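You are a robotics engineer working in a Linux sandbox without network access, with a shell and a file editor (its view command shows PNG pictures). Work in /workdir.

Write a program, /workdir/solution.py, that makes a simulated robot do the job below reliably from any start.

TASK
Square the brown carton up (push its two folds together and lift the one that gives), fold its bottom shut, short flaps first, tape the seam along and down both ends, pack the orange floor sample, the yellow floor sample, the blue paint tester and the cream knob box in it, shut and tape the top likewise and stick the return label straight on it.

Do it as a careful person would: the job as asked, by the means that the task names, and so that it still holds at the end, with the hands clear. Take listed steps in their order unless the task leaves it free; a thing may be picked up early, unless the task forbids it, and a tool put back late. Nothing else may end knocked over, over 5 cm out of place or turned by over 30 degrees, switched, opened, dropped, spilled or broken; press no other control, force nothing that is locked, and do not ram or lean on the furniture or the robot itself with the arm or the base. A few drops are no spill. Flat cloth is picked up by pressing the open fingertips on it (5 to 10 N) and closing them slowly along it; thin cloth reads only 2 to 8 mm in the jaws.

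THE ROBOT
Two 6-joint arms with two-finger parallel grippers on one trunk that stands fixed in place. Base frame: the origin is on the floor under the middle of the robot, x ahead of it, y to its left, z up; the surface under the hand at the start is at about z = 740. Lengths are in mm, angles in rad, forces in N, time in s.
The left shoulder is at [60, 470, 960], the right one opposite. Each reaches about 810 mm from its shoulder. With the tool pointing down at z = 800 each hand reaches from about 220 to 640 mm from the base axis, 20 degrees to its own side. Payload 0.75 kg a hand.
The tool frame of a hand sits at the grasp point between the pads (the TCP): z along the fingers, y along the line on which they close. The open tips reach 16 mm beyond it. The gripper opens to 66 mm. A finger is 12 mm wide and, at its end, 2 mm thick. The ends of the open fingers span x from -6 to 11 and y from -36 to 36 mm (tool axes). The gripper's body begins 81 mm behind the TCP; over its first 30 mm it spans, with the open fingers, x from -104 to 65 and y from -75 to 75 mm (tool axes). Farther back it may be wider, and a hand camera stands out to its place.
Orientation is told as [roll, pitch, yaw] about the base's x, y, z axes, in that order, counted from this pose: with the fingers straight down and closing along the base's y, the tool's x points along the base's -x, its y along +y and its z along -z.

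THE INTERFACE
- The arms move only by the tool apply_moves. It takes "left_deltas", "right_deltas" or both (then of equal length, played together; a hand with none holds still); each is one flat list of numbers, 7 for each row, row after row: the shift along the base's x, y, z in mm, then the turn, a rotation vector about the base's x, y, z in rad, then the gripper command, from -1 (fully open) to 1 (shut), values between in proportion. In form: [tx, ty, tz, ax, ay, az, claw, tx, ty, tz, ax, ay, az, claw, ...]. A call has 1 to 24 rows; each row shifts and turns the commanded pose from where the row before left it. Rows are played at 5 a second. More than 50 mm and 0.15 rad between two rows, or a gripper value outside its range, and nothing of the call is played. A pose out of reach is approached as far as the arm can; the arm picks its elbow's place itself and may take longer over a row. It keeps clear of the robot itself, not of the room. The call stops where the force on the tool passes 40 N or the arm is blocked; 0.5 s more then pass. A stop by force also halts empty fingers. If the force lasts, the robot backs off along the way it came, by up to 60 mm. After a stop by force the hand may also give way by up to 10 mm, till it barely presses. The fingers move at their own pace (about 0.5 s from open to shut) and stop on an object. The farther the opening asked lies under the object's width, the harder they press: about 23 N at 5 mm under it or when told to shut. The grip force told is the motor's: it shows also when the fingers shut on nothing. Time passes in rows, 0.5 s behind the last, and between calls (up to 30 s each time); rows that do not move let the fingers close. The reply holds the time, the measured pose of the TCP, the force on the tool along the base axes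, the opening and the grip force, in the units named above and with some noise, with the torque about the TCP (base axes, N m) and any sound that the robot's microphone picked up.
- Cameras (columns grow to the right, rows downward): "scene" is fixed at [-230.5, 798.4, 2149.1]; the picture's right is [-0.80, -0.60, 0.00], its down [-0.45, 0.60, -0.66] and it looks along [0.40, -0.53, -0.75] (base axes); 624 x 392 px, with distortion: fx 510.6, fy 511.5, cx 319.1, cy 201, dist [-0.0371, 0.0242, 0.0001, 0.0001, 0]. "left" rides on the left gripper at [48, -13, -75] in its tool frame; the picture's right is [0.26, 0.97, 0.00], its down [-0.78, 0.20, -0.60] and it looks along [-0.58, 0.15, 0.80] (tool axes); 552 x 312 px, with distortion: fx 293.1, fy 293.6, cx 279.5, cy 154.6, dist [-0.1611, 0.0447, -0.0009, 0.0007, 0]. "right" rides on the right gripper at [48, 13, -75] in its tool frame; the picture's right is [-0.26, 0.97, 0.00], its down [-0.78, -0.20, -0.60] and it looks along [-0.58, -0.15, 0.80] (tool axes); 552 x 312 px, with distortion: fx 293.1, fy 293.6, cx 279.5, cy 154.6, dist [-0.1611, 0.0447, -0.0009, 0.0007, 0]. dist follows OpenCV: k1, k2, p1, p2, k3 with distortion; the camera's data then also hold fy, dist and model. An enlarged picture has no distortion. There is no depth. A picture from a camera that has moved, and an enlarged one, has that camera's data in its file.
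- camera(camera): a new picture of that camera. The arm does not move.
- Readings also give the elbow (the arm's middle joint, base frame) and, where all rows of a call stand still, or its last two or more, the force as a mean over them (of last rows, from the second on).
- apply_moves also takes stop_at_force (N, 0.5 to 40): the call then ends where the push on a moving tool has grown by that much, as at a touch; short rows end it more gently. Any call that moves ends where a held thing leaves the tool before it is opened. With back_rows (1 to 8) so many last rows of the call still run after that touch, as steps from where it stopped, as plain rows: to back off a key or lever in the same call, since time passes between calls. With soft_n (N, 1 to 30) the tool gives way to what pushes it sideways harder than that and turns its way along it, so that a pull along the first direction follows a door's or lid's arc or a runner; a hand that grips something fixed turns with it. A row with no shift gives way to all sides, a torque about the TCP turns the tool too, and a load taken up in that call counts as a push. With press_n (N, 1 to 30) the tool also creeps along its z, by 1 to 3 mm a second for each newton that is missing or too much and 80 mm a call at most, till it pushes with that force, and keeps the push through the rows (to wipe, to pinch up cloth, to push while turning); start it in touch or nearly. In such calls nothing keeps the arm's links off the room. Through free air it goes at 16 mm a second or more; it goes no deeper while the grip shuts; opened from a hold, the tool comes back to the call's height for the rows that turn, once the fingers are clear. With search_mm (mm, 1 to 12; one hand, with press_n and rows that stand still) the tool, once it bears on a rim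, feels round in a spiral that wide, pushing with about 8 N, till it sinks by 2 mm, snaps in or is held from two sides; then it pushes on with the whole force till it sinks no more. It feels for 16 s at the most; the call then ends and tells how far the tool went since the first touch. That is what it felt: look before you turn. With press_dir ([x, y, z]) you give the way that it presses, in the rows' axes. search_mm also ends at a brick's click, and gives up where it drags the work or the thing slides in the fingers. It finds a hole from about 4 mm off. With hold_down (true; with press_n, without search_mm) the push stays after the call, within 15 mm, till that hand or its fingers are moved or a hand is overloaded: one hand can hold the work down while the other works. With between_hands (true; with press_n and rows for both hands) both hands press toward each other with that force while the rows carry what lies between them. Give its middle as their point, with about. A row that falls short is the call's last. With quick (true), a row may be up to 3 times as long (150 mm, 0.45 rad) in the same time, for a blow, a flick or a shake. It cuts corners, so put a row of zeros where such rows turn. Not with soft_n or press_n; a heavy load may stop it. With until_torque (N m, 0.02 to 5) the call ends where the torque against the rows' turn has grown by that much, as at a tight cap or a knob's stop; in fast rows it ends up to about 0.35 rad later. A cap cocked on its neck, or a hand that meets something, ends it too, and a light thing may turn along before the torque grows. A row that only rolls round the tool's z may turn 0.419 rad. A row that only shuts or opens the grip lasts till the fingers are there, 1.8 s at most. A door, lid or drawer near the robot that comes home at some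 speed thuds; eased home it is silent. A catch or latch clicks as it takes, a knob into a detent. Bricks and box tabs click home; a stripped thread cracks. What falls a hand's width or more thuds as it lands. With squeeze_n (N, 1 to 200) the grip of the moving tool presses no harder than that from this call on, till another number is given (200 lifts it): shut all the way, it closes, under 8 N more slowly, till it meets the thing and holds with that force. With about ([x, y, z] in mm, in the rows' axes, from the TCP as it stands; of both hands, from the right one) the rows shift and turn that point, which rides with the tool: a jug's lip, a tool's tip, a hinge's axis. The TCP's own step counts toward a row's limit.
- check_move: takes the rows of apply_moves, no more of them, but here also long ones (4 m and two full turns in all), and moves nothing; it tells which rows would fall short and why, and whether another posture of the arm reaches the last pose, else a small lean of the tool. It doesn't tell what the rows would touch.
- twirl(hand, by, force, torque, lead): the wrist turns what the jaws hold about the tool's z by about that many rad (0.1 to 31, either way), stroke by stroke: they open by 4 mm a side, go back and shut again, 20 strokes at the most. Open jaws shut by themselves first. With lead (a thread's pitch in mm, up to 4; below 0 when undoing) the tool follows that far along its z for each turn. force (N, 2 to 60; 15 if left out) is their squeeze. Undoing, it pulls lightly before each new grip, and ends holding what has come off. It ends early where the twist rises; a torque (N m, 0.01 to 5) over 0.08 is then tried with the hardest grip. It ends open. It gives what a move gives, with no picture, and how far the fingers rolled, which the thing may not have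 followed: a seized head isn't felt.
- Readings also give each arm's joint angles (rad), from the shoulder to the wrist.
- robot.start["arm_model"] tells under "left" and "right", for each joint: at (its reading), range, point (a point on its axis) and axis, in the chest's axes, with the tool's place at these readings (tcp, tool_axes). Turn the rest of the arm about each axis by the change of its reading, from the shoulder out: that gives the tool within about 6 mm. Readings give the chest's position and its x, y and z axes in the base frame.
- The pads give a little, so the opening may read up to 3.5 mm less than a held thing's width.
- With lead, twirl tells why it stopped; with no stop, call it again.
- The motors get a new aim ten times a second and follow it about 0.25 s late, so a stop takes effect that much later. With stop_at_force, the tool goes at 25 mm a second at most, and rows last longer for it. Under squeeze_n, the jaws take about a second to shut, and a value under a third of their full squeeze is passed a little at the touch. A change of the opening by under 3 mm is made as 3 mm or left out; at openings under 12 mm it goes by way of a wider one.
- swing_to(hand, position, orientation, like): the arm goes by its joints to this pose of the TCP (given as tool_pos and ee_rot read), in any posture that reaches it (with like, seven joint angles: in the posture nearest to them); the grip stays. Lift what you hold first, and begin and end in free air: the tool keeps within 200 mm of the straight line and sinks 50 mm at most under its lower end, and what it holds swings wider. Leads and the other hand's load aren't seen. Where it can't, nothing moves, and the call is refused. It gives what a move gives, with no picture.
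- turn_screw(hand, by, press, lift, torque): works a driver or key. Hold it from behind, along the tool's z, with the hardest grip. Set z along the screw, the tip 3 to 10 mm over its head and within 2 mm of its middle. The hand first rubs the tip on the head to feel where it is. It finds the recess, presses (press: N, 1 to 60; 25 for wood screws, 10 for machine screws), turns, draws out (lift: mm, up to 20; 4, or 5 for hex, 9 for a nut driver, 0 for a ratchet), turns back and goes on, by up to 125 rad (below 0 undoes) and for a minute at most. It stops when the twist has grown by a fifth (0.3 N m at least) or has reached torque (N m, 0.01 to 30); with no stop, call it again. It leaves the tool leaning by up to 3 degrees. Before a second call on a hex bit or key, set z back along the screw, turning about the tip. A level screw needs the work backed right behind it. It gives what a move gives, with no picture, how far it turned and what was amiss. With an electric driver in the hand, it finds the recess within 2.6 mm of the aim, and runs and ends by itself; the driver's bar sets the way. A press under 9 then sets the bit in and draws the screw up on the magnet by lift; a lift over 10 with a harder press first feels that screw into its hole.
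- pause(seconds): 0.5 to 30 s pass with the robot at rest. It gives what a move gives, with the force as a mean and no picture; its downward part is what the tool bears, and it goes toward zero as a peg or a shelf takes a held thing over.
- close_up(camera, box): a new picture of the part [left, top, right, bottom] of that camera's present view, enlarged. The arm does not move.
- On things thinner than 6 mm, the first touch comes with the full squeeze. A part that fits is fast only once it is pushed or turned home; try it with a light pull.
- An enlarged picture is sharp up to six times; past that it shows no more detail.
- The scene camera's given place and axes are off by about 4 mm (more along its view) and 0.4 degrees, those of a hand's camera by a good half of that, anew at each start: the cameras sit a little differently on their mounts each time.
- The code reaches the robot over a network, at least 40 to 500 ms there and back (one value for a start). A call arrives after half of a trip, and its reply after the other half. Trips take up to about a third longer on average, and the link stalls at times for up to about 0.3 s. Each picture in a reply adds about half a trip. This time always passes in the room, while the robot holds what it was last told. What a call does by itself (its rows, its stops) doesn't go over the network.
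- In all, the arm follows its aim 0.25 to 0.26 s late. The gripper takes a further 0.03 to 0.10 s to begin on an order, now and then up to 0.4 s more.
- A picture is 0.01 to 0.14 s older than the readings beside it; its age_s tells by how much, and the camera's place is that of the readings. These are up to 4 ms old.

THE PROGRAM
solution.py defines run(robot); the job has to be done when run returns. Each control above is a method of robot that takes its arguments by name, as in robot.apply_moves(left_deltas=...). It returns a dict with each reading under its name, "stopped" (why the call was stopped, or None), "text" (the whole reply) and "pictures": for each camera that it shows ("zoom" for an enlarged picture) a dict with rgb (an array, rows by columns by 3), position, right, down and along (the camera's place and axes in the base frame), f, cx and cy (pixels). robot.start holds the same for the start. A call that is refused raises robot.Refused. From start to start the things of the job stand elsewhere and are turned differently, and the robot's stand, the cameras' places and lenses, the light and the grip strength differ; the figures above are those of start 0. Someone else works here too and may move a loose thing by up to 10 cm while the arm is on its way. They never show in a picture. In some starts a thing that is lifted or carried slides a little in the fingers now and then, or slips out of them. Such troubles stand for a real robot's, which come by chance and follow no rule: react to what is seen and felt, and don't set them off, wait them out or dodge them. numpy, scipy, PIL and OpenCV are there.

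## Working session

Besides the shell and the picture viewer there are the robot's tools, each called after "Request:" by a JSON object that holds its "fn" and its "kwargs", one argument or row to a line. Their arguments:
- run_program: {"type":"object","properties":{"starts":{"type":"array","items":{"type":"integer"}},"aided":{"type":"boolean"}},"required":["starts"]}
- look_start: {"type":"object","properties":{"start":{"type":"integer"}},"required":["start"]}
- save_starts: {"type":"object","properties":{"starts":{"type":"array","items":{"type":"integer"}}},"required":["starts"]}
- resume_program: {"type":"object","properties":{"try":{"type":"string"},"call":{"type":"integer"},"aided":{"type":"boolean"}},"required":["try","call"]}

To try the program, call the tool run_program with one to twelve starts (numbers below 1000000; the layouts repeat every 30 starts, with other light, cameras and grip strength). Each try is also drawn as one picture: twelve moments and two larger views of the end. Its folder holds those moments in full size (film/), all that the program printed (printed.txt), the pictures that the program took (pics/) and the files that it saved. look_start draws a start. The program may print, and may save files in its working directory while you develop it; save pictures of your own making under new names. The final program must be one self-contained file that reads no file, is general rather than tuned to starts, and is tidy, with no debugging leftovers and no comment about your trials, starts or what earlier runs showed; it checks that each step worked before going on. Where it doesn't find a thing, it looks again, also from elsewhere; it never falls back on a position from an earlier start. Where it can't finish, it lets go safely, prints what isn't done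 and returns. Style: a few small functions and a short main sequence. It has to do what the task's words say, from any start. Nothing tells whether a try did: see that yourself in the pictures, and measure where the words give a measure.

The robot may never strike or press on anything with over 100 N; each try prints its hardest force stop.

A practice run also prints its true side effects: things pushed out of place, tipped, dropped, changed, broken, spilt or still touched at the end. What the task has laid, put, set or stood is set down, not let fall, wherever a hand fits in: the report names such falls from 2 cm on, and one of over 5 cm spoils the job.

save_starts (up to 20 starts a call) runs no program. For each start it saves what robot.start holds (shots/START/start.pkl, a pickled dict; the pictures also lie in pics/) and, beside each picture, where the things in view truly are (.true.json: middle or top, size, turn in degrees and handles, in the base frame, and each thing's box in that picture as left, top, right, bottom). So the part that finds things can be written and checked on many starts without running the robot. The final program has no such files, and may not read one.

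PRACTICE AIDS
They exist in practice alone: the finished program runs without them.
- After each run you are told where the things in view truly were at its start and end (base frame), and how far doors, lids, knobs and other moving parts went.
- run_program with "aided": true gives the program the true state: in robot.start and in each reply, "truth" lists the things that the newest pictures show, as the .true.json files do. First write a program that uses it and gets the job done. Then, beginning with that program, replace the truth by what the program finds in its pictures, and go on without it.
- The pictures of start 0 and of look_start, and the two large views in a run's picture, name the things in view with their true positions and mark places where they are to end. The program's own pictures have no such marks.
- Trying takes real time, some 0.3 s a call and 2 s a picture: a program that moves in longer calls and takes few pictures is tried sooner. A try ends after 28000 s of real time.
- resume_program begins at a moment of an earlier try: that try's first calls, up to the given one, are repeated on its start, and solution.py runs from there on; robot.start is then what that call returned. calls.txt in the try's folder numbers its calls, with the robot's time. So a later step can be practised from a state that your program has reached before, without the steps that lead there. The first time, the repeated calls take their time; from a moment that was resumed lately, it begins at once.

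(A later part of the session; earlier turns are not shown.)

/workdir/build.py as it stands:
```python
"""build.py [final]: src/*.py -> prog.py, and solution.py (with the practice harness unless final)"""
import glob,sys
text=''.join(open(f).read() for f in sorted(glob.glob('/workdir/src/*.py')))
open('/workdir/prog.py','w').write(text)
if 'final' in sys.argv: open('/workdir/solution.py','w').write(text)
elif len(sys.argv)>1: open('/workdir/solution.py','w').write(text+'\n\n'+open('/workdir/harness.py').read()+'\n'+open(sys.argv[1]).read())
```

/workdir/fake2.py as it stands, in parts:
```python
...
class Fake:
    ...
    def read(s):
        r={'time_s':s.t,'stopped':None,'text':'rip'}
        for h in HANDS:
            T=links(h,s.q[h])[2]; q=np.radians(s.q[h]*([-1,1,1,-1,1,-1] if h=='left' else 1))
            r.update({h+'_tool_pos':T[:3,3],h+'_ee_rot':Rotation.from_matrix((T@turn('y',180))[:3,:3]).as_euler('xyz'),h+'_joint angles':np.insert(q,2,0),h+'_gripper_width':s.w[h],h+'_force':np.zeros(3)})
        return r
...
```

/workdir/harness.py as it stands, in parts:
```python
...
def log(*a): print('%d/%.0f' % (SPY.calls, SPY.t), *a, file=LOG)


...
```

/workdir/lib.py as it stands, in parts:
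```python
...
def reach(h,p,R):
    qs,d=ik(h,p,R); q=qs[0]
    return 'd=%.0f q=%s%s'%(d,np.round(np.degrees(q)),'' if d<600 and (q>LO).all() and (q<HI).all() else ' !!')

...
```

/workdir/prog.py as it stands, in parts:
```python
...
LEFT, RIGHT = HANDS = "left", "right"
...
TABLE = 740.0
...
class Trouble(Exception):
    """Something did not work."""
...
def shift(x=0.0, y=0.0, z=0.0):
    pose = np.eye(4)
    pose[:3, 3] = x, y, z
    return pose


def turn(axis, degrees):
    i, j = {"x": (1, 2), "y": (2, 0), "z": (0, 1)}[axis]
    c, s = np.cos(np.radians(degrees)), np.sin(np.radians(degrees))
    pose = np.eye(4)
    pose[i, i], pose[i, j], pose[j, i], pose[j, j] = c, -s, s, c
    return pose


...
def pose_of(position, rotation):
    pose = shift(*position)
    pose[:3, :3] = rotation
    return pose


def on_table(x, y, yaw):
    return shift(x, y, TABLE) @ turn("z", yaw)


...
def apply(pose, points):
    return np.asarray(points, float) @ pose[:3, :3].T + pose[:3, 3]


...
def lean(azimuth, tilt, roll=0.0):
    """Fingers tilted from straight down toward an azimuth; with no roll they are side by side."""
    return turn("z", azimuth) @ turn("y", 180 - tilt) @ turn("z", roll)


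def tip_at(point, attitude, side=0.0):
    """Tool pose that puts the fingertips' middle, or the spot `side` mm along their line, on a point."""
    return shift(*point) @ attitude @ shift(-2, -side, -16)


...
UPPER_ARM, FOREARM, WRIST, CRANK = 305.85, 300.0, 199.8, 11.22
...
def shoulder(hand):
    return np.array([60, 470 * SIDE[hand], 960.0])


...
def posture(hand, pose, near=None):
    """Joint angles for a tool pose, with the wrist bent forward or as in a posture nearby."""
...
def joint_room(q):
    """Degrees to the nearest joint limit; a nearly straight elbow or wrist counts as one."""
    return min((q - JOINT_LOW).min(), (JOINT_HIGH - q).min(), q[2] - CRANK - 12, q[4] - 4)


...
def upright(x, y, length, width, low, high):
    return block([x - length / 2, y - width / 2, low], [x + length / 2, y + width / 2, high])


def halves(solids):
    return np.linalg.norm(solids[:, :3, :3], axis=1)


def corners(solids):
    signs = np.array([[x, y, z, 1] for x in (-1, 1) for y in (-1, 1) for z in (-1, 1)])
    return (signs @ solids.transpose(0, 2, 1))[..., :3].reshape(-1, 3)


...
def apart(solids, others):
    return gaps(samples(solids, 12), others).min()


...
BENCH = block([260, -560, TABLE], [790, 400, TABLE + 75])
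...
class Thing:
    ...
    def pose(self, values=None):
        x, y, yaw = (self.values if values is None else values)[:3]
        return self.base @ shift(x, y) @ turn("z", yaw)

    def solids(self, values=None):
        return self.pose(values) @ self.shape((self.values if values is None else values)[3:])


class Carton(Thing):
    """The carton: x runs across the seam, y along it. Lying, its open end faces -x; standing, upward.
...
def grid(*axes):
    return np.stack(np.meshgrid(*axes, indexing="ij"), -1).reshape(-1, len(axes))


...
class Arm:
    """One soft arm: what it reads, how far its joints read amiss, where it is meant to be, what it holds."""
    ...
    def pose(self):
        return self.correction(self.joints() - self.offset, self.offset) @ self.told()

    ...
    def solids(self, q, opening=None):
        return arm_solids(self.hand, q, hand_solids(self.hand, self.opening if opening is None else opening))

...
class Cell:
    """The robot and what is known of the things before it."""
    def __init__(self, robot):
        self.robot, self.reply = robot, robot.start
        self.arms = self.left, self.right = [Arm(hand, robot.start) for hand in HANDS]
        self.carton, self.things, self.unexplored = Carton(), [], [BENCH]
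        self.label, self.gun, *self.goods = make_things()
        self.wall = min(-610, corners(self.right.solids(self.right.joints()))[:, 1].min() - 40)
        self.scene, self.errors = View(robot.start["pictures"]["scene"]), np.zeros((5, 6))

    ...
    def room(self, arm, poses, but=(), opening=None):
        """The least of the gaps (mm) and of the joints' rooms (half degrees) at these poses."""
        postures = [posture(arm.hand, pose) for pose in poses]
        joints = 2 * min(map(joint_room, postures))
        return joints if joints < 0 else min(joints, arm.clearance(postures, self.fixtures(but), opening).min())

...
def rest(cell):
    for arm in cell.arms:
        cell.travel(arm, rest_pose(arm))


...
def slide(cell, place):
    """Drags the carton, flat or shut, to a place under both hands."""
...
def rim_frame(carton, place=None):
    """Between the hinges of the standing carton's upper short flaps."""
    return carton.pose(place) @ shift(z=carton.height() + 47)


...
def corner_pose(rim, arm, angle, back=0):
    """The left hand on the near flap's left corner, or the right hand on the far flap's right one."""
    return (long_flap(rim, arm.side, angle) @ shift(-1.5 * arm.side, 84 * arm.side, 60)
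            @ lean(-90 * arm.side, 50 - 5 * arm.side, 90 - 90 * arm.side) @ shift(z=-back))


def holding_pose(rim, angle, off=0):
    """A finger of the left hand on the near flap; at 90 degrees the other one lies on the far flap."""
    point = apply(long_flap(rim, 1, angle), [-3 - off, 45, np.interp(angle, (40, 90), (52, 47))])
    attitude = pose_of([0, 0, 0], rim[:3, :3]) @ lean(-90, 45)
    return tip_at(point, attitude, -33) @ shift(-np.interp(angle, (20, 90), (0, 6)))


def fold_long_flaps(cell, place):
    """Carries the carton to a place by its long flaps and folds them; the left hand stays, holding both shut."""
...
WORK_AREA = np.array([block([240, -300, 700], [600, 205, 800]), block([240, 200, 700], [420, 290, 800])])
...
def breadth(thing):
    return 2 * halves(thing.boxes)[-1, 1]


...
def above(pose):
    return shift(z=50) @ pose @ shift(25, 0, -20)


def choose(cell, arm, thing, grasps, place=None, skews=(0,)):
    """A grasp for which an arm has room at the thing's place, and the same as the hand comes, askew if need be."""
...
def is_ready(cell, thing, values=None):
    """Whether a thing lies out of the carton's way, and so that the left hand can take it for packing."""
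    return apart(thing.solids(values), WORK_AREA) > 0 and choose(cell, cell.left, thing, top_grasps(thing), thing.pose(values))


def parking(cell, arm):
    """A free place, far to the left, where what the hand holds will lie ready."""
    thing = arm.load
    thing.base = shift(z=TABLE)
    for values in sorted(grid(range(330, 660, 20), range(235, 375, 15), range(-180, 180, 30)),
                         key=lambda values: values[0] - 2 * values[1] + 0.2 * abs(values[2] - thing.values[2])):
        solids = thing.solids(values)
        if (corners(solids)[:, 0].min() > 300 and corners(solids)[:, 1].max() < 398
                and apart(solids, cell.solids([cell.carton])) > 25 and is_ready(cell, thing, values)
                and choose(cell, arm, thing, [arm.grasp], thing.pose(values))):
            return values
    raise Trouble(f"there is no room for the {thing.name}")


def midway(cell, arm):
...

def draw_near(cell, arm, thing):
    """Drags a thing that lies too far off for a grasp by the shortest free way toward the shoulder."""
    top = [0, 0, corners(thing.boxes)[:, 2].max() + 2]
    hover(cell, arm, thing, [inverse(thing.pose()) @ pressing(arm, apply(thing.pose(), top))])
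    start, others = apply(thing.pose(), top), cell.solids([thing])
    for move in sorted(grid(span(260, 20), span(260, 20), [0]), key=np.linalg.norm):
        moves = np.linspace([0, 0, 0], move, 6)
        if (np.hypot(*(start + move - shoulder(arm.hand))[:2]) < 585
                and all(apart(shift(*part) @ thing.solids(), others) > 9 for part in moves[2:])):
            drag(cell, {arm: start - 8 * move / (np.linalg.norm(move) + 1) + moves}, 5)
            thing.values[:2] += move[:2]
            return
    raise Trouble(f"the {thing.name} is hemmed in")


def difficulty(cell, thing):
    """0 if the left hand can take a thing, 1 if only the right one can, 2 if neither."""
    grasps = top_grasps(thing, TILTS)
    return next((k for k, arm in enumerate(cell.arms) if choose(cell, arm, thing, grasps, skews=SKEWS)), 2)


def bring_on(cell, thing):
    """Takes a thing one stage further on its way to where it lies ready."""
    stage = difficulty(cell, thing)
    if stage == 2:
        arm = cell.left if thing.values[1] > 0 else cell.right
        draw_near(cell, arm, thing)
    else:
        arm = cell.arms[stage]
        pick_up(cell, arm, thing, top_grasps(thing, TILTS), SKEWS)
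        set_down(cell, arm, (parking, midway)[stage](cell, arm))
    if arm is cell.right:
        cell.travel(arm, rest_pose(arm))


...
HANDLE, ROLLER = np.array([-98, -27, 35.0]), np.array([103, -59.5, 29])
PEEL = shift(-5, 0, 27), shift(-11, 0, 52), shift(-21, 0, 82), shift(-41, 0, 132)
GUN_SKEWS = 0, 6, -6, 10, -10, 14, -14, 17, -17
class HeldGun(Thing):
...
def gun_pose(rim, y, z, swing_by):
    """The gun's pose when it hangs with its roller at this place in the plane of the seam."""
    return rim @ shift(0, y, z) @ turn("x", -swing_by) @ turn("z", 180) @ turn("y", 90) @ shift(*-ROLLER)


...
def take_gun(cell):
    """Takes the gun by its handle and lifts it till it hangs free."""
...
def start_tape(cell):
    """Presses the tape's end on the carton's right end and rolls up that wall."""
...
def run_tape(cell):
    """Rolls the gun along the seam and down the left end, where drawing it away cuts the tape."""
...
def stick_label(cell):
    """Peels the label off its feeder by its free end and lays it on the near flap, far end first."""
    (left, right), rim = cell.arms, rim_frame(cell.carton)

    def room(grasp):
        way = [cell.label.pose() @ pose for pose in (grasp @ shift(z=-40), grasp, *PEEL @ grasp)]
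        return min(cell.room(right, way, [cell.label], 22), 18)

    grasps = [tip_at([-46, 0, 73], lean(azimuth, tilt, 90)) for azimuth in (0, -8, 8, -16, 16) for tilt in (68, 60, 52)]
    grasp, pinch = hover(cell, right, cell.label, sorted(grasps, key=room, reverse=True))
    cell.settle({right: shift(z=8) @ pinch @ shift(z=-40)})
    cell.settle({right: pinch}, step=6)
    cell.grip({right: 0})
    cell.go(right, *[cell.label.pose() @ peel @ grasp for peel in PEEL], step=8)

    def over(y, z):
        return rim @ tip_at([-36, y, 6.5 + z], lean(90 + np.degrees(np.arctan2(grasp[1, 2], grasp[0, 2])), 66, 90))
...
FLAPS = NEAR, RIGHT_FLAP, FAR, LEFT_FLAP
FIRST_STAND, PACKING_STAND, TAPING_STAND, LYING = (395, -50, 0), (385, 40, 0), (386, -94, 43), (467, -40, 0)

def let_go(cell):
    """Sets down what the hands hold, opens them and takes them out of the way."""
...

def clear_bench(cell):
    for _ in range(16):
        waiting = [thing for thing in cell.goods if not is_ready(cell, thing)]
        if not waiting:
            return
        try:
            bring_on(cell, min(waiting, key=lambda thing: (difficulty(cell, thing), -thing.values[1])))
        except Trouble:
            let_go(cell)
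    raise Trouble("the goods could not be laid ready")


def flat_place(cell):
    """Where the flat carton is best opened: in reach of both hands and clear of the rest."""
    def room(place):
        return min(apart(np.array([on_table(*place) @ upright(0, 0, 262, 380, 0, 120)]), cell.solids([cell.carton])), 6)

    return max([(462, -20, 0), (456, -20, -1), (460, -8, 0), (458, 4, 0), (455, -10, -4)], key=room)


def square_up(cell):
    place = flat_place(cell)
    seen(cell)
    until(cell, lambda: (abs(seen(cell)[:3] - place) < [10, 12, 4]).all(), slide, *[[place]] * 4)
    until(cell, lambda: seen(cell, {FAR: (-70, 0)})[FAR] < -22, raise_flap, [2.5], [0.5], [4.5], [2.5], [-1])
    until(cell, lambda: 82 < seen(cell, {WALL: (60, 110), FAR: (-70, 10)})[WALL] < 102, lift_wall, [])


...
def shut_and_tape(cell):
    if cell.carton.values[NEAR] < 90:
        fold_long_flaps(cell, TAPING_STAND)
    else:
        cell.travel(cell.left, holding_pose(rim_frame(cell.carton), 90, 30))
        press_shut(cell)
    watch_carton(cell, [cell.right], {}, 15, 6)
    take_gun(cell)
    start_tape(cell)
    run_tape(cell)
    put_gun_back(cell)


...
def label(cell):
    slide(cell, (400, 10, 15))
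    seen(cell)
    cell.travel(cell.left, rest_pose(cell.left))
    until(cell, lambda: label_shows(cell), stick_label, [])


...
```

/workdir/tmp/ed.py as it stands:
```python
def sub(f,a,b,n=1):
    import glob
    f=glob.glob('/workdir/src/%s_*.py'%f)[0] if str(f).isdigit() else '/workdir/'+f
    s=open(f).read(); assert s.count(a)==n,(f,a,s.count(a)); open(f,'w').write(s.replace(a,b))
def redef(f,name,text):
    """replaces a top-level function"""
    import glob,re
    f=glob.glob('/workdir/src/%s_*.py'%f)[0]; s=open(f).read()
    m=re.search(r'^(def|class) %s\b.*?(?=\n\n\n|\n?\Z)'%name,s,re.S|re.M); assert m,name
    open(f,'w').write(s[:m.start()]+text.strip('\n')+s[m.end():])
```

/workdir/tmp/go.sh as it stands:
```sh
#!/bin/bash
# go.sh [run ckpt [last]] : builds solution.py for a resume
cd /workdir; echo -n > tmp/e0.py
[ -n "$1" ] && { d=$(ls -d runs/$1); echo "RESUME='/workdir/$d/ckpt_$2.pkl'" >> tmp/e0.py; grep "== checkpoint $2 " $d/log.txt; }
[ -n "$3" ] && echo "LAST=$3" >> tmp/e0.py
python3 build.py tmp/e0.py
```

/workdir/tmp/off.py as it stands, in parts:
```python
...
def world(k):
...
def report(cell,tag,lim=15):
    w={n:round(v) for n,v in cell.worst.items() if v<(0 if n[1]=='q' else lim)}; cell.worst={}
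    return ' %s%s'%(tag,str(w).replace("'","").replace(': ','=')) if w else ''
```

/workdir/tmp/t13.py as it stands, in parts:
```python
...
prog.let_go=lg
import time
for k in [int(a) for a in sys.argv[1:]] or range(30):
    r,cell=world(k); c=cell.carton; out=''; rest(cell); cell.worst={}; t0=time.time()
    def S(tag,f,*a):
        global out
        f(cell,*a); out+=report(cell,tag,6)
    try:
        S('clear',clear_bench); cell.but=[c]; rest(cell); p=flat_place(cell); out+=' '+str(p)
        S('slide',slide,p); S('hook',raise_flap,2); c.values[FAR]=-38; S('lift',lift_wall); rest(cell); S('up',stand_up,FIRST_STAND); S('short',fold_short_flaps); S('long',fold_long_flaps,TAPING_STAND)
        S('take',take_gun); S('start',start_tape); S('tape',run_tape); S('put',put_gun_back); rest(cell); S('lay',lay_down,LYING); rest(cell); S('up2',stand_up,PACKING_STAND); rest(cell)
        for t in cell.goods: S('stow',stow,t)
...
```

View /workdir/shots/14/pics/000_scene.png

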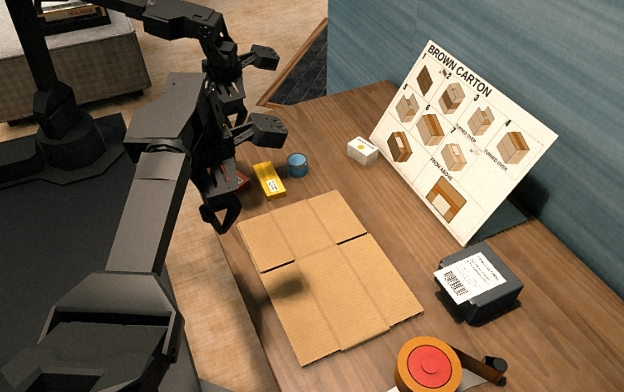

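```bash
cd /workdir/tmp; python3 - <<'E'
from ed import *
sub(9,'(386, -94, 43)','(386, -82, 47)')
sub('tmp/t13.py','''import time
''','''import time
prog.roller_lag=lambda cell: np.zeros(3)
ps=prog.press_shut
def press(cell,*a):
    try: ps(cell,*a)
    except Trouble as e:
        if 'did not shut' not in str(e): raise
    cell.carton.values[:3]+=5,0,-3.5
prog.press_shut=press
''')
E
cd ..; tmp/go.sh; cd tmp; (timeout 570 python3 t13.py 17 19 5 20 0 12 23 26 > o1.txt 2>&1 &) ; timeout 570 python3 t13.py 9 25 3 4 16 2 22 29 > o2.txt 2>&1; sleep 15; cat o1.txt o2.txt | cut -c1-600
```

```text
17  (458, 4, 0) lift{Rtape =3} [the tape gun cannot be reached ['take_gun', 'pick', 'pick_up', 'hover']] 132 320 10s
19  (462, -20, 0) tape{Rarm=4} start{Rlabel=4} tape{Rarm=3} label{Rcarto=-1, Lcarto=-1} 388 1002 34s
5  (455, -10, -4) lift{Lplat=4, Rplat=6} up{Lq5=-1} tape{Rarm=4} tape{Rarm=3} label{Rcarto=-1, Lcarto=-1} 371 961 31s
20  (456, -20, -1) lift{Lplat=5} tape{Rarm=4} tape{Rarm=3} label{Rcarto=-1, Lcarto=-1} 370 965 33s
0  (462, -20, 0) tape{Rarm=4} start{Rlabel=0} tape{Rarm=3} label{Rcarto=-1, Lcarto=-1} 421 1068 35s
12  clear{Lknob =-12} (456, -20, -1) lift{Lplat=5} tape{Rarm=4} tape{Rarm=3} label{Rcarto=-1, Lcarto=-1} 400 1032 32s
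  let_go the yellow sample is hemmed in
23  [ ['clear_bench', 'lg']] 19 41 1s
26  (462, -20, 0) tape{Rarm=4} stow{Lyello=3} start{Rlabel=0} tape{Rarm=3} [the label cannot be reached ['stick_label', 'hover']] 353 912 29s
9  (458, 4, 0) tape{Rarm=4} stow{Lyello=4} start{Rlabel=2} tape{Rarm=3} label{Rcarto=-1, Lcarto=-1} 388 1002 35s
25  (456, -20, -1) lift{Lplat=5} tape{Rarm=4} tape{Rarm=3} label{Rcarto=-1, Lcarto=-1} 360 945 31s
3  clear{Lknob =-13} (462, -20, 0) tape{Rarm=4} tape{Rarm=3} label{Rcarto=-1, Lcarto=-1} 430 1082 37s
4  (462, -20, 0) tape{Rarm=4} tape{Rarm=3} label{Rcarto=-1, Lcarto=-1} 387 993 33s
16  (462, -20, 0) tape{Rarm=4} tape{Rarm=3} label{Rcarto=-1, Lcarto=-1} 388 1010 31s
2  clear{Lyello=-10} (462, -20, 0) tape{Rarm=4} stow{Lknob =1} tape{Rarm=3} label{Rcarto=-1, Lcarto=-1} 397 1008 30s
22  clear{Lknob =4} (462, -20, 0) tape{Rarm=4} tape{Rarm=3} label{Rcarto=-1, Lcarto=-1} 422 1081 33s
29  clear{Lpaint=5} (462, -20, 0) tape{Rarm=4} stow{Lpaint=4} tape{Rarm=3} label{Rcarto=-1, Lcarto=-1} 378 1000 29s
```

```bash
cd /workdir/tmp; cat > t27.py <<'E'
from off import *
g=shift(*HANDLE)@lean(0,0,180)@turn('y',36); g[:3,3]=-105,-27,32
def score(cell,p,sealed):
    c=cell.carton; c.pitch=90; c.sealed=sealed; c.values=np.array([*p,90,90,90,90,90.]); rim=rim_frame(c); R,L=cell.right,cell.left
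    d=np.linalg.norm(apply(gun_pose(rim,134,7,50)@g,[0,0,-WRIST])-shoulder(RIGHT))
    grasp=shift(*HANDLE)@lean(0,0,180); pick=-99
    for s in GUN_SKEWS:
        a=pose_of(grasp[:3,3],turn('z',s)[:3,:3]@grasp[:3,:3]); pick=max(pick,cell.room(R,[cell.gun.pose()@a,above(cell.gun.pose()@a)],[cell.gun],38))
    R.load,R.grasp=cell.gun,g; R.opening=22
    start=cell.room(R,[gun_pose(rim,-143,-32,-52)@g,gun_pose(rim,-160,-10,-45)@g],[c]); R.load=None
    jr=min(joint_room(posture(a.hand,P)) for a,P in ((L,corner_pose(rim,L,66)),(L,corner_pose(rim,L,34,60)),(R,corner_pose(rim,R,40)),(R,corner_pose(rim,R,70)),(L,holding_pose(rim,10,6)),(L,holding_pose(rim,90)),(L,rim@tip_at([55,65,6.5],lean(-150,42)))))
    return d,pick,start,jr
if __name__=='__main__':
  for k in map(int,sys.argv[1:]):
    r,cell=world(k); print(k,cell.gun.values.round(),cell.label.values.round())
    for p in (391,-82,37),(391,-82,43),(391,-94,40),(391,-65,46),(391,-50,50),(410,-50,52),(375,-82,43),(410,-65,48):
        print('  ',p,*['d%.0f pick%.0f start%.0f jr%.0f |'%score(cell,p,s) for s in (False,True)])
E
python3 t27.py 17 0 26 19
```

```text
17 [ 473. -256.   -3.] [ 667. -182.    0.]
   (391, -82, 37) d612 pick2 start60 jr18 | d591 pick9 start58 jr7 |
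   (391, -82, 43) d577 pick2 start47 jr14 | d555 pick12 start43 jr10 |
   (391, -94, 40) d583 pick2 start56 jr18 | d562 pick7 start51 jr11 |
   (391, -65, 46) d575 pick10 start25 jr11 | d554 pick21 start22 jr7 |
   (391, -50, 50) d565 pick29 start19 jr7 | d543 pick33 start-2 jr3 |
   (410, -50, 52) d552 pick39 start12 jr8 | d529 pick45 start-16 jr2 |
   (375, -82, 43) d578 pick2 start57 jr12 | d557 pick9 start50 jr8 |
   (410, -65, 48) d562 pick20 start14 jr11 | d540 pick31 start3 jr6 |
0 [ 580. -484.   -7.] [ 678. -328.   -3.]
   (391, -82, 37) d612 pick12 start56 jr18 | d591 pick12 start15 jr7 |
   (391, -82, 43) d577 pick12 start45 jr14 | d555 pick12 start1 jr10 |
   (391, -94, 40) d583 pick12 start48 jr18 | d562 pick12 start4 jr11 |
   (391, -65, 46) d575 pick12 start50 jr11 | d554 pick12 start1 jr7 |
   (391, -50, 50) d565 pick12 start37 jr7 | d543 pick12 start9 jr3 |
   (410, -50, 52) d552 pick12 start17 jr8 | d529 pick12 start-4 jr2 |
   (375, -82, 43) d578 pick12 start54 jr12 | d557 pick12 start8 jr8 |
   (410, -65, 48) d562 pick12 start35 jr11 | d540 pick12 start1 jr6 |
26 [ 485. -310.   20.] [ 676. -276.    4.]
   (391, -82, 37) d612 pick12 start53 jr18 | d591 pick12 start19 jr7 |
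   (391, -82, 43) d577 pick12 start37 jr14 | d555 pick12 start2 jr10 |
   (391, -94, 40) d583 pick12 start45 jr18 | d562 pick12 start13 jr11 |
   (391, -65, 46) d575 pick12 start32 jr11 | d554 pick12 start1 jr7 |
   (391, -50, 50) d565 pick12 start37 jr7 | d543 pick12 start-3 jr3 |
   (410, -50, 52) d552 pick12 start17 jr8 | d529 pick12 start-4 jr2 |
   (375, -82, 43) d578 pick12 start49 jr12 | d557 pick12 start7 jr8 |
   (410, -65, 48) d562 pick12 start24 jr11 | d540 pick12 start-7 jr6 |
19 [ 467. -308.    5.] [ 680. -251.   -5.]
   (391, -82, 37) d612 pick38 start54 jr18 | d591 pick38 start38 jr7 |
   (391, -82, 43) d577 pick38 start40 jr14 | d555 pick38 start10 jr10 |
   (391, -94, 40) d583 pick38 start46 jr18 | d562 pick38 start30 jr11 |
   (391, -65, 46) d575 pick38 start35 jr11 | d554 pick38 start4 jr7 |
   (391, -50, 50) d565 pick38 start29 jr7 | d543 pick38 start-2 jr3 |
   (410, -50, 52) d552 pick38 start17 jr8 | d529 pick38 start-12 jr2 |
   (375, -82, 43) d578 pick38 start51 jr12 | d557 pick38 start19 jr8 |
   (410, -65, 48) d562 pick38 start19 jr11 | d540 pick38 start-3 jr6 |
```

```bash
cd /workdir/tmp; cat > t28.py <<'E'
from off import *
for k in range(30):
    r,cell=world(k); c=cell.carton; c.pitch=90; c.sealed=True; c.values=np.array([400,10,15,90,90,90,90,90.]); R=cell.right; out=[]
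    for az in (0,-8,8,-16,16,-25,25,-35,35):
        for tilt in (68,60,52):
            g=tip_at([-46,0,73],lean(az,tilt,90)); way=[cell.label.pose()@p for p in (g@shift(z=-40),g,*PEEL@g)]
            P=cell.label.pose()@g
            out.append((min(cell.room(R,way,[cell.label],22),18),az,tilt,cell.room(R,[P,above(P)],[cell.label],22),posture(RIGHT,P).round()))
    b=max(out,key=lambda e:e[0]); 
    if b[0]<18 or b[1:3]!=(0,68): print(k,cell.label.values.round(),'%.0f %d %d %.0f'%b[:4],b[4])
E
python3 t28.py; cat > t29.py <<'E'
from off import *
prog.is_there=lambda *a,**k: 1
Cell.hand_view=lambda *a: None
Arm.width=lambda s: breadth(s.load) if s.load else s.reading[s.hand+'_gripper_width'] if s.opening else s.fake
Arm.fake=0
pu=prog.pick_up
def pick(cell,arm,thing,*a):
    arm.fake=breadth(thing); cell.but=[cell.carton,thing]; pu(cell,arm,thing,*a); arm.fake=0
prog.pick_up=pick
bo=prog.bring_on
def b(cell,t):
    v=t.values.round(); d=difficulty(cell,t); cell.log+=' | %s %s d%d'%(t.name[:4],v,d); bo(cell,t); cell.log+='->%s'%t.values.round()
prog.bring_on=b
def lg(cell): cell.log+=' !!'+str(sys.exc_info()[1]); raise SystemError
prog.let_go=lg
for k in [int(a) for a in sys.argv[1:]] or range(30):
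    r,cell=world(k); r.watch=lambda rows: None; rest(cell); cell.log=''; st=[t.values.round() for t in cell.goods]
    try: clear_bench(cell)
    except SystemError: print(k,*st,cell.log)
    else: print(k,cell.log.count('|'),end='; ',flush=True)
E
python3 t29.py
```

```text
1 [ 648. -300.    0.] 18 -8 68 31 [  30.   40.  108. -127.   45. -116.]
3 [ 725. -348.    7.] 18 16 52 15 [  6.  41.  91. 101.  14. -22.]
4 [ 718. -260.    4.] 18 -25 68 20 [  33.   54.   76.  -95.   49. -145.]
5 [ 618. -178.  -14.] 18 16 68 22 [  43.   44.   99. -119.   44. -124.]
8 [ 664. -390.    0.] 18 -16 68 25 [  20.   40.  110. -130.   45. -115.]
9 [ 642. -227.   11.] 18 -16 68 22 [  37.   43.  102. -120.   45. -122.]
13 [ 648. -250.    0.] 18 -8 68 31 [  36.   43.  101. -117.   46. -124.]
14 [ 698. -200.    0.] 18 -8 68 24 [  37.   52.   81. -105.   43. -140.]
15 [ 648. -250.    0.] 18 -8 68 31 [  36.   43.  101. -117.   46. -124.]
17 [ 667. -182.    0.] 10 -16 68 10 [  43.   53.   78.  -92.   53. -144.]
18 [ 652. -380.    1.] 18 -16 68 29 [  22.   39.  112. -131.   47. -113.]
19 [ 680. -251.   -5.] 18 -25 68 18 [  39.   55.   74.  -85.   60. -146.]
20 [ 648. -200.    0.] 18 -8 68 31 [  41.   47.   93. -108.   47. -132.]
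21 [ 680. -283.   24.] 18 8 52 23 [ 10.  38.  98. 107.  18. -32.]
22 [ 746. -324.   16.] 18 8 52 17 [ 7. 45. 83. 84. 13. -4.]
23 [ 665. -200.   12.] 18 -8 68 28 [  34.   45.   98. -131.   38. -120.]
24 [ 698. -200.    0.] 18 -8 68 24 [  37.   52.   81. -105.   43. -140.]
25 [ 648. -200.    0.] 18 -8 68 31 [  41.   47.   93. -108.   47. -132.]
26 [ 676. -276.    4.] 16 35 52 16 [ 11.  39.  96.  98.  22. -27.]
28 [ 648. -250.    0.] 18 -8 68 31 [  36.   43.  101. -117.   46. -124.]
29 [ 728. -267.    1.] 18 -16 68 22 [  30.   53.   80. -103.   43. -141.]
0 5; 1 5; 2 4; 3 6; 4 3; 5 2; 6 6; 7 4; 8 6; 9 3; 10 5; 11 6; 12 4; 13 [ 639.  151. -146.] [430. 284.  90.] [ 613.  246. -172.] [337. 178. 120.]  | yell [430. 284.  90.] d0->[370. 370.   0.] | pain [337. 178. 120.] d0->[490. 370.  90.] | oran [ 639.  151. -146.] d2 !!the orange sample is hemmed in
14 [380. 326. -67.] [466. 275. -92.] [728. 265. -72.] [ 548.  285. -141.]  | oran [380. 326. -67.] d0->[370. 370.   0.] | yell [466. 275. -92.] d0->[ 630.  370. -180.] | knob [728. 265. -72.] d2 !!the knob box is hemmed in
15 4; 16 3; 17 3; 18 5; 19 3; 20 2; 21 2; 22 5; 23 [357. 414. -80.] [640. 201. -79.] [614. 321.  30.] [320. 249.  48.]  | pain [320. 249.  48.] d0->[450. 370.  90.] | yell [640. 201. -79.] d2 !!the yellow sample is hemmed in
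24 2; 25 1; 26 3; 27 3; 28 3; 29 2; 
```

```bash
cd /workdir/tmp; cat > e.py <<'E'
from ed import *
sub(7,'''    return apart(thing.solids(values), WORK_AREA) > 0 and choose(''','''    return apart(thing.solids(values), cell.reserved) > 0 and choose(''')
sub(7,'''def draw_near(cell, arm, thing):''','''def nearer_arm(cell, thing):
    return cell.left if thing.values[1] > 0 else cell.right


def corridor(cell, thing):
    """The room that a thing needs to be dragged straight toward the nearer shoulder till it is in reach."""
    way = shoulder(nearer_arm(cell, thing).hand)[:2] - thing.values[:2]
    length, width = max(np.linalg.norm(way) - 575, 0), np.linalg.norm(halves(thing.boxes)[0, :2]) * 2 + 20
    return on_table(*thing.values[:2], np.degrees(np.arctan2(way[1], way[0]))) @ upright(length / 2 + 15, 0, length + width - 30, width, 0, 60)


def draw_near(cell, arm, thing):''')
sub(7,'''        arm = cell.left if thing.values[1] > 0 else cell.right
''','''        arm = nearer_arm(cell, thing)
''')
sub(7,'''def bring_on(cell, thing):
    """Takes a thing one stage further on its way to where it lies ready."""
    stage = difficulty(cell, thing)
''','''def bring_on(cell, thing, stage):
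    """Takes a thing one stage further on its way to where it lies ready."""
''')
redef(9,'clear_bench','''
def clear_bench(cell):
    """Brings the goods out of the carton's way and into the left hand's reach, the easiest first."""
    failures = dict.fromkeys(cell.goods, 0)
    for _ in range(20):
        stages = {thing: difficulty(cell, thing) for thing in cell.goods}
        cell.reserved = np.array([*WORK_AREA, *[corridor(cell, thing) for thing in stages if stages[thing] == 2]])
        waiting = [thing for thing in cell.goods if not is_ready(cell, thing)]
        if not waiting:
            return
        thing = min(waiting, key=lambda thing: (failures[thing], stages[thing], -thing.values[1]))
        try:
            bring_on(cell, thing, stages[thing])
        except Trouble:
            failures[thing] += 1
            let_go(cell)
    raise Trouble("the goods could not be laid ready")
''')
sub(4,'''self.carton, self.things, self.unexplored = Carton(), [], [BENCH]''','''self.carton, self.things, self.unexplored, self.reserved = Carton(), [], [BENCH], WORK_AREA''')
redef(9,'flat_place','''
def roomiest(cell, places, size, enough):
    """The first of some places where the carton has enough room beside the other things, or else the best."""
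    others = cell.solids([cell.carton])
    return max(places, key=lambda place: min(apart(np.array([on_table(*place) @ upright(0, 0, *size, 0, 120)]), others), enough))
''')
sub(9,'''    place = flat_place(cell)
''','''    place = roomiest(cell, FLAT_PLACES, (262, 380), 6)
''')
sub(9,'''FIRST_STAND, PACKING_STAND, TAPING_STAND, LYING = (395, -50, 0), (385, 40, 0), (386, -82, 47), (467, -40, 0)
''','''FLAT_PLACES = (462, -20, 0), (456, -20, -1), (460, -8, 0), (458, 4, 0), (455, -10, -4)
TAPING_STANDS = np.array([(386, -82, 47), (386, -66, 50), (390, -52, 53)])
FIRST_STAND, LYING, PACKING_STAND, LABELLING_STAND = (395, -50, 0), (467, -40, 0), (385, 40, 0), (400, 10, 15)
''')
sub(9,'fold_long_flaps(cell, TAPING_STAND)','fold_long_flaps(cell, roomiest(cell, TAPING_STANDS - [0, 0, 6 * cell.carton.sealed], (166, 226), 20))')
sub(9,'slide(cell, (400, 10, 15))','slide(cell, LABELLING_STAND)')
sub(8,'for azimuth in (0, -8, 8, -16, 16) for tilt','for azimuth in (0, -8, 8, -16, 16, -25, 25, 35) for tilt')
sub('tmp/t29.py','def b(cell,t):','def b(cell,t,s):')
sub('tmp/t29.py','bo(cell,t);','bo(cell,t,s);')
sub('tmp/t29.py',"raise SystemError","cell.left.load=cell.right.load=None; cell.bad=1")
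sub('tmp/t29.py',"except SystemError: print(k,*st,cell.log)","except Trouble: print(k,*st,cell.log[:900])")
sub('tmp/t29.py',"cell.log.count('|'),end","cell.log.count('|'),cell.log if '!!' in cell.log else '',end")
sub('tmp/t13.py','p=flat_place(cell)','p=roomiest(cell,FLAT_PLACES,(262,380),6)')
sub('tmp/t13.py','fold_long_flaps,TAPING_STAND)','fold_long_flaps,roomiest(cell,TAPING_STANDS-[0,0,6*c.sealed],(166,226),20))',2)
E
python3 e.py; cd ..; tmp/go.sh; cd tmp; python3 t29.py
```

```text
0 5 ; 1 5 ; 2 4 ; 3 6 ; 4 3 ; 5 2 ; 6 6 ; 7 4 ; 8 6 ; 9 3 ; 10 5 ; 11 6 ; 12 4 ; 13 5 ; 14 [380. 326. -67.] [466. 275. -92.] [728. 265. -72.] [ 548.  285. -141.]  | oran [380. 326. -67.] d0->[370. 370.   0.] | pain [ 548.  285. -141.] d0 !!there is no room for the paint tester | yell [466. 275. -92.] d0 !!there is no room for the yellow sample | knob [728. 265. -72.] d2->[628. 345. -72.] | yell [466. 275. -92.] d0 !!there is no room for the yellow sample | yell [466. 275. -92.] d0 !!there is no room for the yellow sample | yell [466. 275. -92.] d0 !!there is no room for the yellow sample | yell [466. 275. -92.] d0 !!there is no room for the yellow sample | yell [466. 275. -92.] d0 !!there is no room for the yellow sample | yell [466. 275. -92.] d0 !!there is no room for the yellow sample | yell [466. 275. -92.] d0 !!there is no room for the yellow sample | yell [466. 275. -92.] d0 !!there is no room for the yellow sample | yell [466. 275. -92.] d0 !!there is no room for the yellow sample | yell [466. 275. -92.] d0 !!there is no room for the yello
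15 4 ; 16 3 ; 17 3 ; 18 5 ; 19 3 ; 20 2 ; 21 2 ; 22 5 ; 23 3 ; 24 2 ; 25 1 ; 26 3 ; 27 3 ; 28 3 ; 29 2 ; 
```

```bash
cd /workdir/tmp; cat > e.py <<'E'
from ed import *
redef(7,'parking','''
def parking(cell, arm):
    """A free place, far to the left, where what the hand holds will lie ready."""
    thing, others = arm.load, cell.solids([cell.carton])
    thing.base = shift(z=TABLE)
    places = sorted(grid(range(330, 660, 20), range(235, 375, 15), range(-180, 180, 30)),
                    key=lambda values: values[0] - 2 * values[1] + 0.2 * abs(values[2] - thing.values[2]))
    for gap, values in product((25, 8), places):
        solids = thing.solids(values)
        if (corners(solids)[:, 0].min() > 300 and corners(solids)[:, 1].max() < 398 and apart(solids, others) > gap
                and is_ready(cell, thing, values) and choose(cell, arm, thing, [arm.grasp], thing.pose(values))):
            return values
    raise Trouble(f"there is no room for the {thing.name}")
''')
sub('tmp/t29.py',"cell.log if '!!' in cell.log else ''","cell.log if '!!' in cell.log or k==14 else ''")
E
python3 e.py; cd ..; tmp/go.sh; cd tmp; python3 t29.py 14 13 23
```

```text
14 3  | oran [380. 326. -67.] d0->[370. 370.   0.] | pain [ 548.  285. -141.] d0->[510. 370. -90.] | knob [728. 265. -72.] d2->[608. 285. -72.]; 13 5 ; 23 3 ; 
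```

```bash
cd /workdir/tmp; (timeout 575 python3 t13.py 17 26 0 14 13 23 1 6 7 8 10 11 > o1.txt 2>&1 &) ; timeout 575 python3 t13.py 15 18 21 24 27 28 9 19 5 12 3 20 > o2.txt 2>&1; sleep 20; cat o1.txt o2.txt | sed 's/label{Rcarto=-1, Lcarto=-1}//; s/tape{Rarm=[34]}//g' | cut -c1-300
```

```text
17  (458, 4, 0) lift{Rtape =3}  stow{Lpaint=3}   386 987 32s
26  (462, -20, 0)  stow{Lyello=3} long2{Rtape =6} tape{Rarm=1}  384 972 31s
0  (462, -20, 0)  tape{Rarm=1}  420 1067 34s
14  clear{Lknob =-15} (462, -20, 0)  tape{Rarm=1}  382 992 32s
13  clear{Lorang=-8} (456, -20, -1) lift{Lplat=6}  stow{Lpaint=3} tape{Rarm=1}  413 1060 33s
23  (462, -20, 0)  tape{Rarm=1}  389 1006 32s
1  (462, -20, 0)  stow{Lyello=3} start{Rlabel=0} tape{Rarm=1}  427 1101 35s
6  clear{Lknob =2} (462, -20, 0)  stow{Lyello=4} tape{Rarm=1}  436 1135 36s
7  (462, -20, 0)  tape{Rarm=1}  409 1047 31s
8  clear{Lknob =-15} (462, -20, 0)  tape{Rarm=1}  433 1115 35s
10  (462, -20, 0)  tape{Rarm=1}  426 1112 33s
15  clear{Lknob =-13} (456, -20, -1) lift{Lplat=5}  stow{Lpaint=0} tape{Rarm=1}  401 1031 33s
18  (462, -20, 0)  start{Rlabel=2} tape{Rarm=1}  423 1100 35s
21  (462, -20, 0)  tape{Rarm=1}  374 973 31s
24  (462, -20, 0)  tape{Rarm=1}  375 973 31s
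27  (462, -20, 0) slide{Rlabel=-14}  long2{Rlabel=1} start{Rlabel=-28} tape{Rarm=1, Rlabel=-7}  395 1043 32s
28  (456, -20, -1) lift{Lplat=5}  tape{Rarm=1}  387 998 32s
9  (458, 4, 0)  stow{Lyello=4} tape{Rarm=1}  387 1001 33s
19  (462, -20, 0)  tape{Rarm=1}  388 1003 31s
5  (455, -10, -4) lift{Lplat=4, Rplat=6} up{Lq5=-1}  tape{Rarm=1}  370 961 28s
12  clear{Lknob =-12} (456, -20, -1) lift{Lplat=5}  tape{Rarm=1}  399 1032 31s
3  clear{Lknob =-13} (462, -20, 0)  tape{Rarm=1}  429 1081 34s
20  (456, -20, -1) lift{Lplat=5}  tape{Rarm=1}  369 965 29s
```

```bash
cd /workdir/tmp; cat > t30.py <<'E'
import re
src=open('t13.py').read().split('for k in [int')[0]; exec(src)
import traceback
for k in map(int,sys.argv[1:]):
    r,cell=world(k); c=cell.carton; rest(cell); cell.things=[c,cell.label,cell.gun]; c.pitch=90; c.sealed=True; c.values=np.array([385,40,0,90,0,90,0,90.])
    fold_long_flaps(cell,roomiest(cell,TAPING_STANDS-[0,0,6],(166,226),20)); take_gun(cell); cell.worst={}
    mv=Cell.move
    def m(cell,paths,**kw):
        x=mv(cell,paths,**kw); f=[f for f in traceback.extract_stack() if f.name in('start_tape','run_tape')]; t=report(cell,'',10)
        if t and f: print(k,t,f[-1].line[:110])
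        return x
    Cell.move=m; start_tape(cell); run_tape(cell); Cell.move=mv
E
python3 t30.py 1 18; grep -n "def hand_solids" -A32 ../src/2_solids.py
```

```text
1  {Rlabel=0} cell.settle({arm: gun_pose(rim, -143, -32, -52) @ arm.grasp}, step=20)
1  {Rlabel=3} cell.settle({arm: gun_pose(rim, -143, -32, -52) @ arm.grasp}, step=20)
1  {Rlabel=0} heard = roll(cell, (-125, -32, -52, 0, 0), (-125, -32, -52, press, 0), wait=3)
1  {Rarm=8} roll(cell, (108, 18.5, 25, 0, 0), (130, 18, 40, 0, 0), (134, 7, 50, 0, 1))
1  {Rarm=2} heard = roll(cell, (125, 7, 50, -press, 1), wait=3)
1  {Rarm=1} if roll(cell, (125, -10, 53, -press, 0)) or heard:
1  {Rarm=3} roll(cell, (125, -36, 55, -press, -1))
1  {Rarm=8} roll(cell, (148, -36, 45, 0, 0), (180, -10, 25, 0, 0), (185, 50, 5, 0, 0))
18  {Rlabel=6} cell.settle({arm: gun_pose(rim, -143, -32, -52) @ arm.grasp}, step=20)
18  {Rlabel=2} cell.settle({arm: gun_pose(rim, -143, -32, -52) @ arm.grasp}, step=20)
18  {Rlabel=9} heard = roll(cell, (-125, -32, -52, 0, 0), (-125, -32, -52, press, 0), wait=3)
18  {Rarm=8} roll(cell, (108, 18.5, 25, 0, 0), (130, 18, 40, 0, 0), (134, 7, 50, 0, 1))
18  {Rarm=2} heard = roll(cell, (125, 7, 50, -press, 1), wait=3)
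18  {Rarm=1} if roll(cell, (125, -10, 53, -press, 0)) or heard:
18  {Rarm=3} roll(cell, (125, -36, 55, -press, -1))
18  {Rarm=8} roll(cell, (148, -36, 45, 0, 0), (180, -10, 25, 0, 0), (185, 50, 5, 0, 0))
75:def hand_solids(hand, opening):
76-    """The gripper in its tool frame: twelve slices of the fingers, then rail, body and cameras."""
77-    solids = []
78-    for front, back in ((16, 8), (8, -4), (-4, -20), (-20, -38), (-38, -55), (-55, -81)):
79-        flare = min((16 - (front + back) / 2) / 71, 1)
80-        solids += [block([-4 - 18 * flare, side * opening / 2, front],
81-                         [8 + 19 * flare, side * (opening / 2 + 2 + 26 * flare), back]) for side in (1, -1)]
82-    return np.array(solids + [upright(-5, 0, 60, 150, -105, -81), upright(0, 0, 70, 70, -215, -105),
83-                              upright(-85, 0, 46, 44, -140, -83), upright(-50, 0, 40, 44, -140, -115),
84-                              upright(50, -13 * SIDE[hand], 30, 28, -92, -62)])
85-
86-
87-def arm_solids(hand, q, gripper):
88-    upper, fore, tool = links(hand, q)
89-    return np.array([*tool @ gripper, fore @ upright(0, 0, 56, 56, 0, FOREARM),
90-                     upper @ upright(0, 0, 70, 70, 0, UPPER_ARM)])
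91-
92-
93-FURNITURE = np.array([block([250, -900, 700], [950, 600, TABLE]), block([-200, -700, 500], [175, 700, 822])])
94-BENCH = block([260, -560, TABLE], [790, 400, TABLE + 75])
95-
96-
97-# ---------------------------------------------------------------- the things
98-
99-class Thing:
100-    """Boxes that follow from a few values: x, y and yaw on a base, then the angles of any joints."""
101-
102-    def __init__(self, name, boxes=(), rounds=(), colour=None, turning=90, weight=0.8, values=(0, 0, 0)):
103-        self.name, self.boxes, self.rounds, self.colour, self.turning = name, np.array(boxes), rounds, colour, turning
104-        self.weight, self.values, self.base = weight, np.array(values, float), shift(z=TABLE)
105-
106-    def shape(self, joints):
107-        return self.boxes
```

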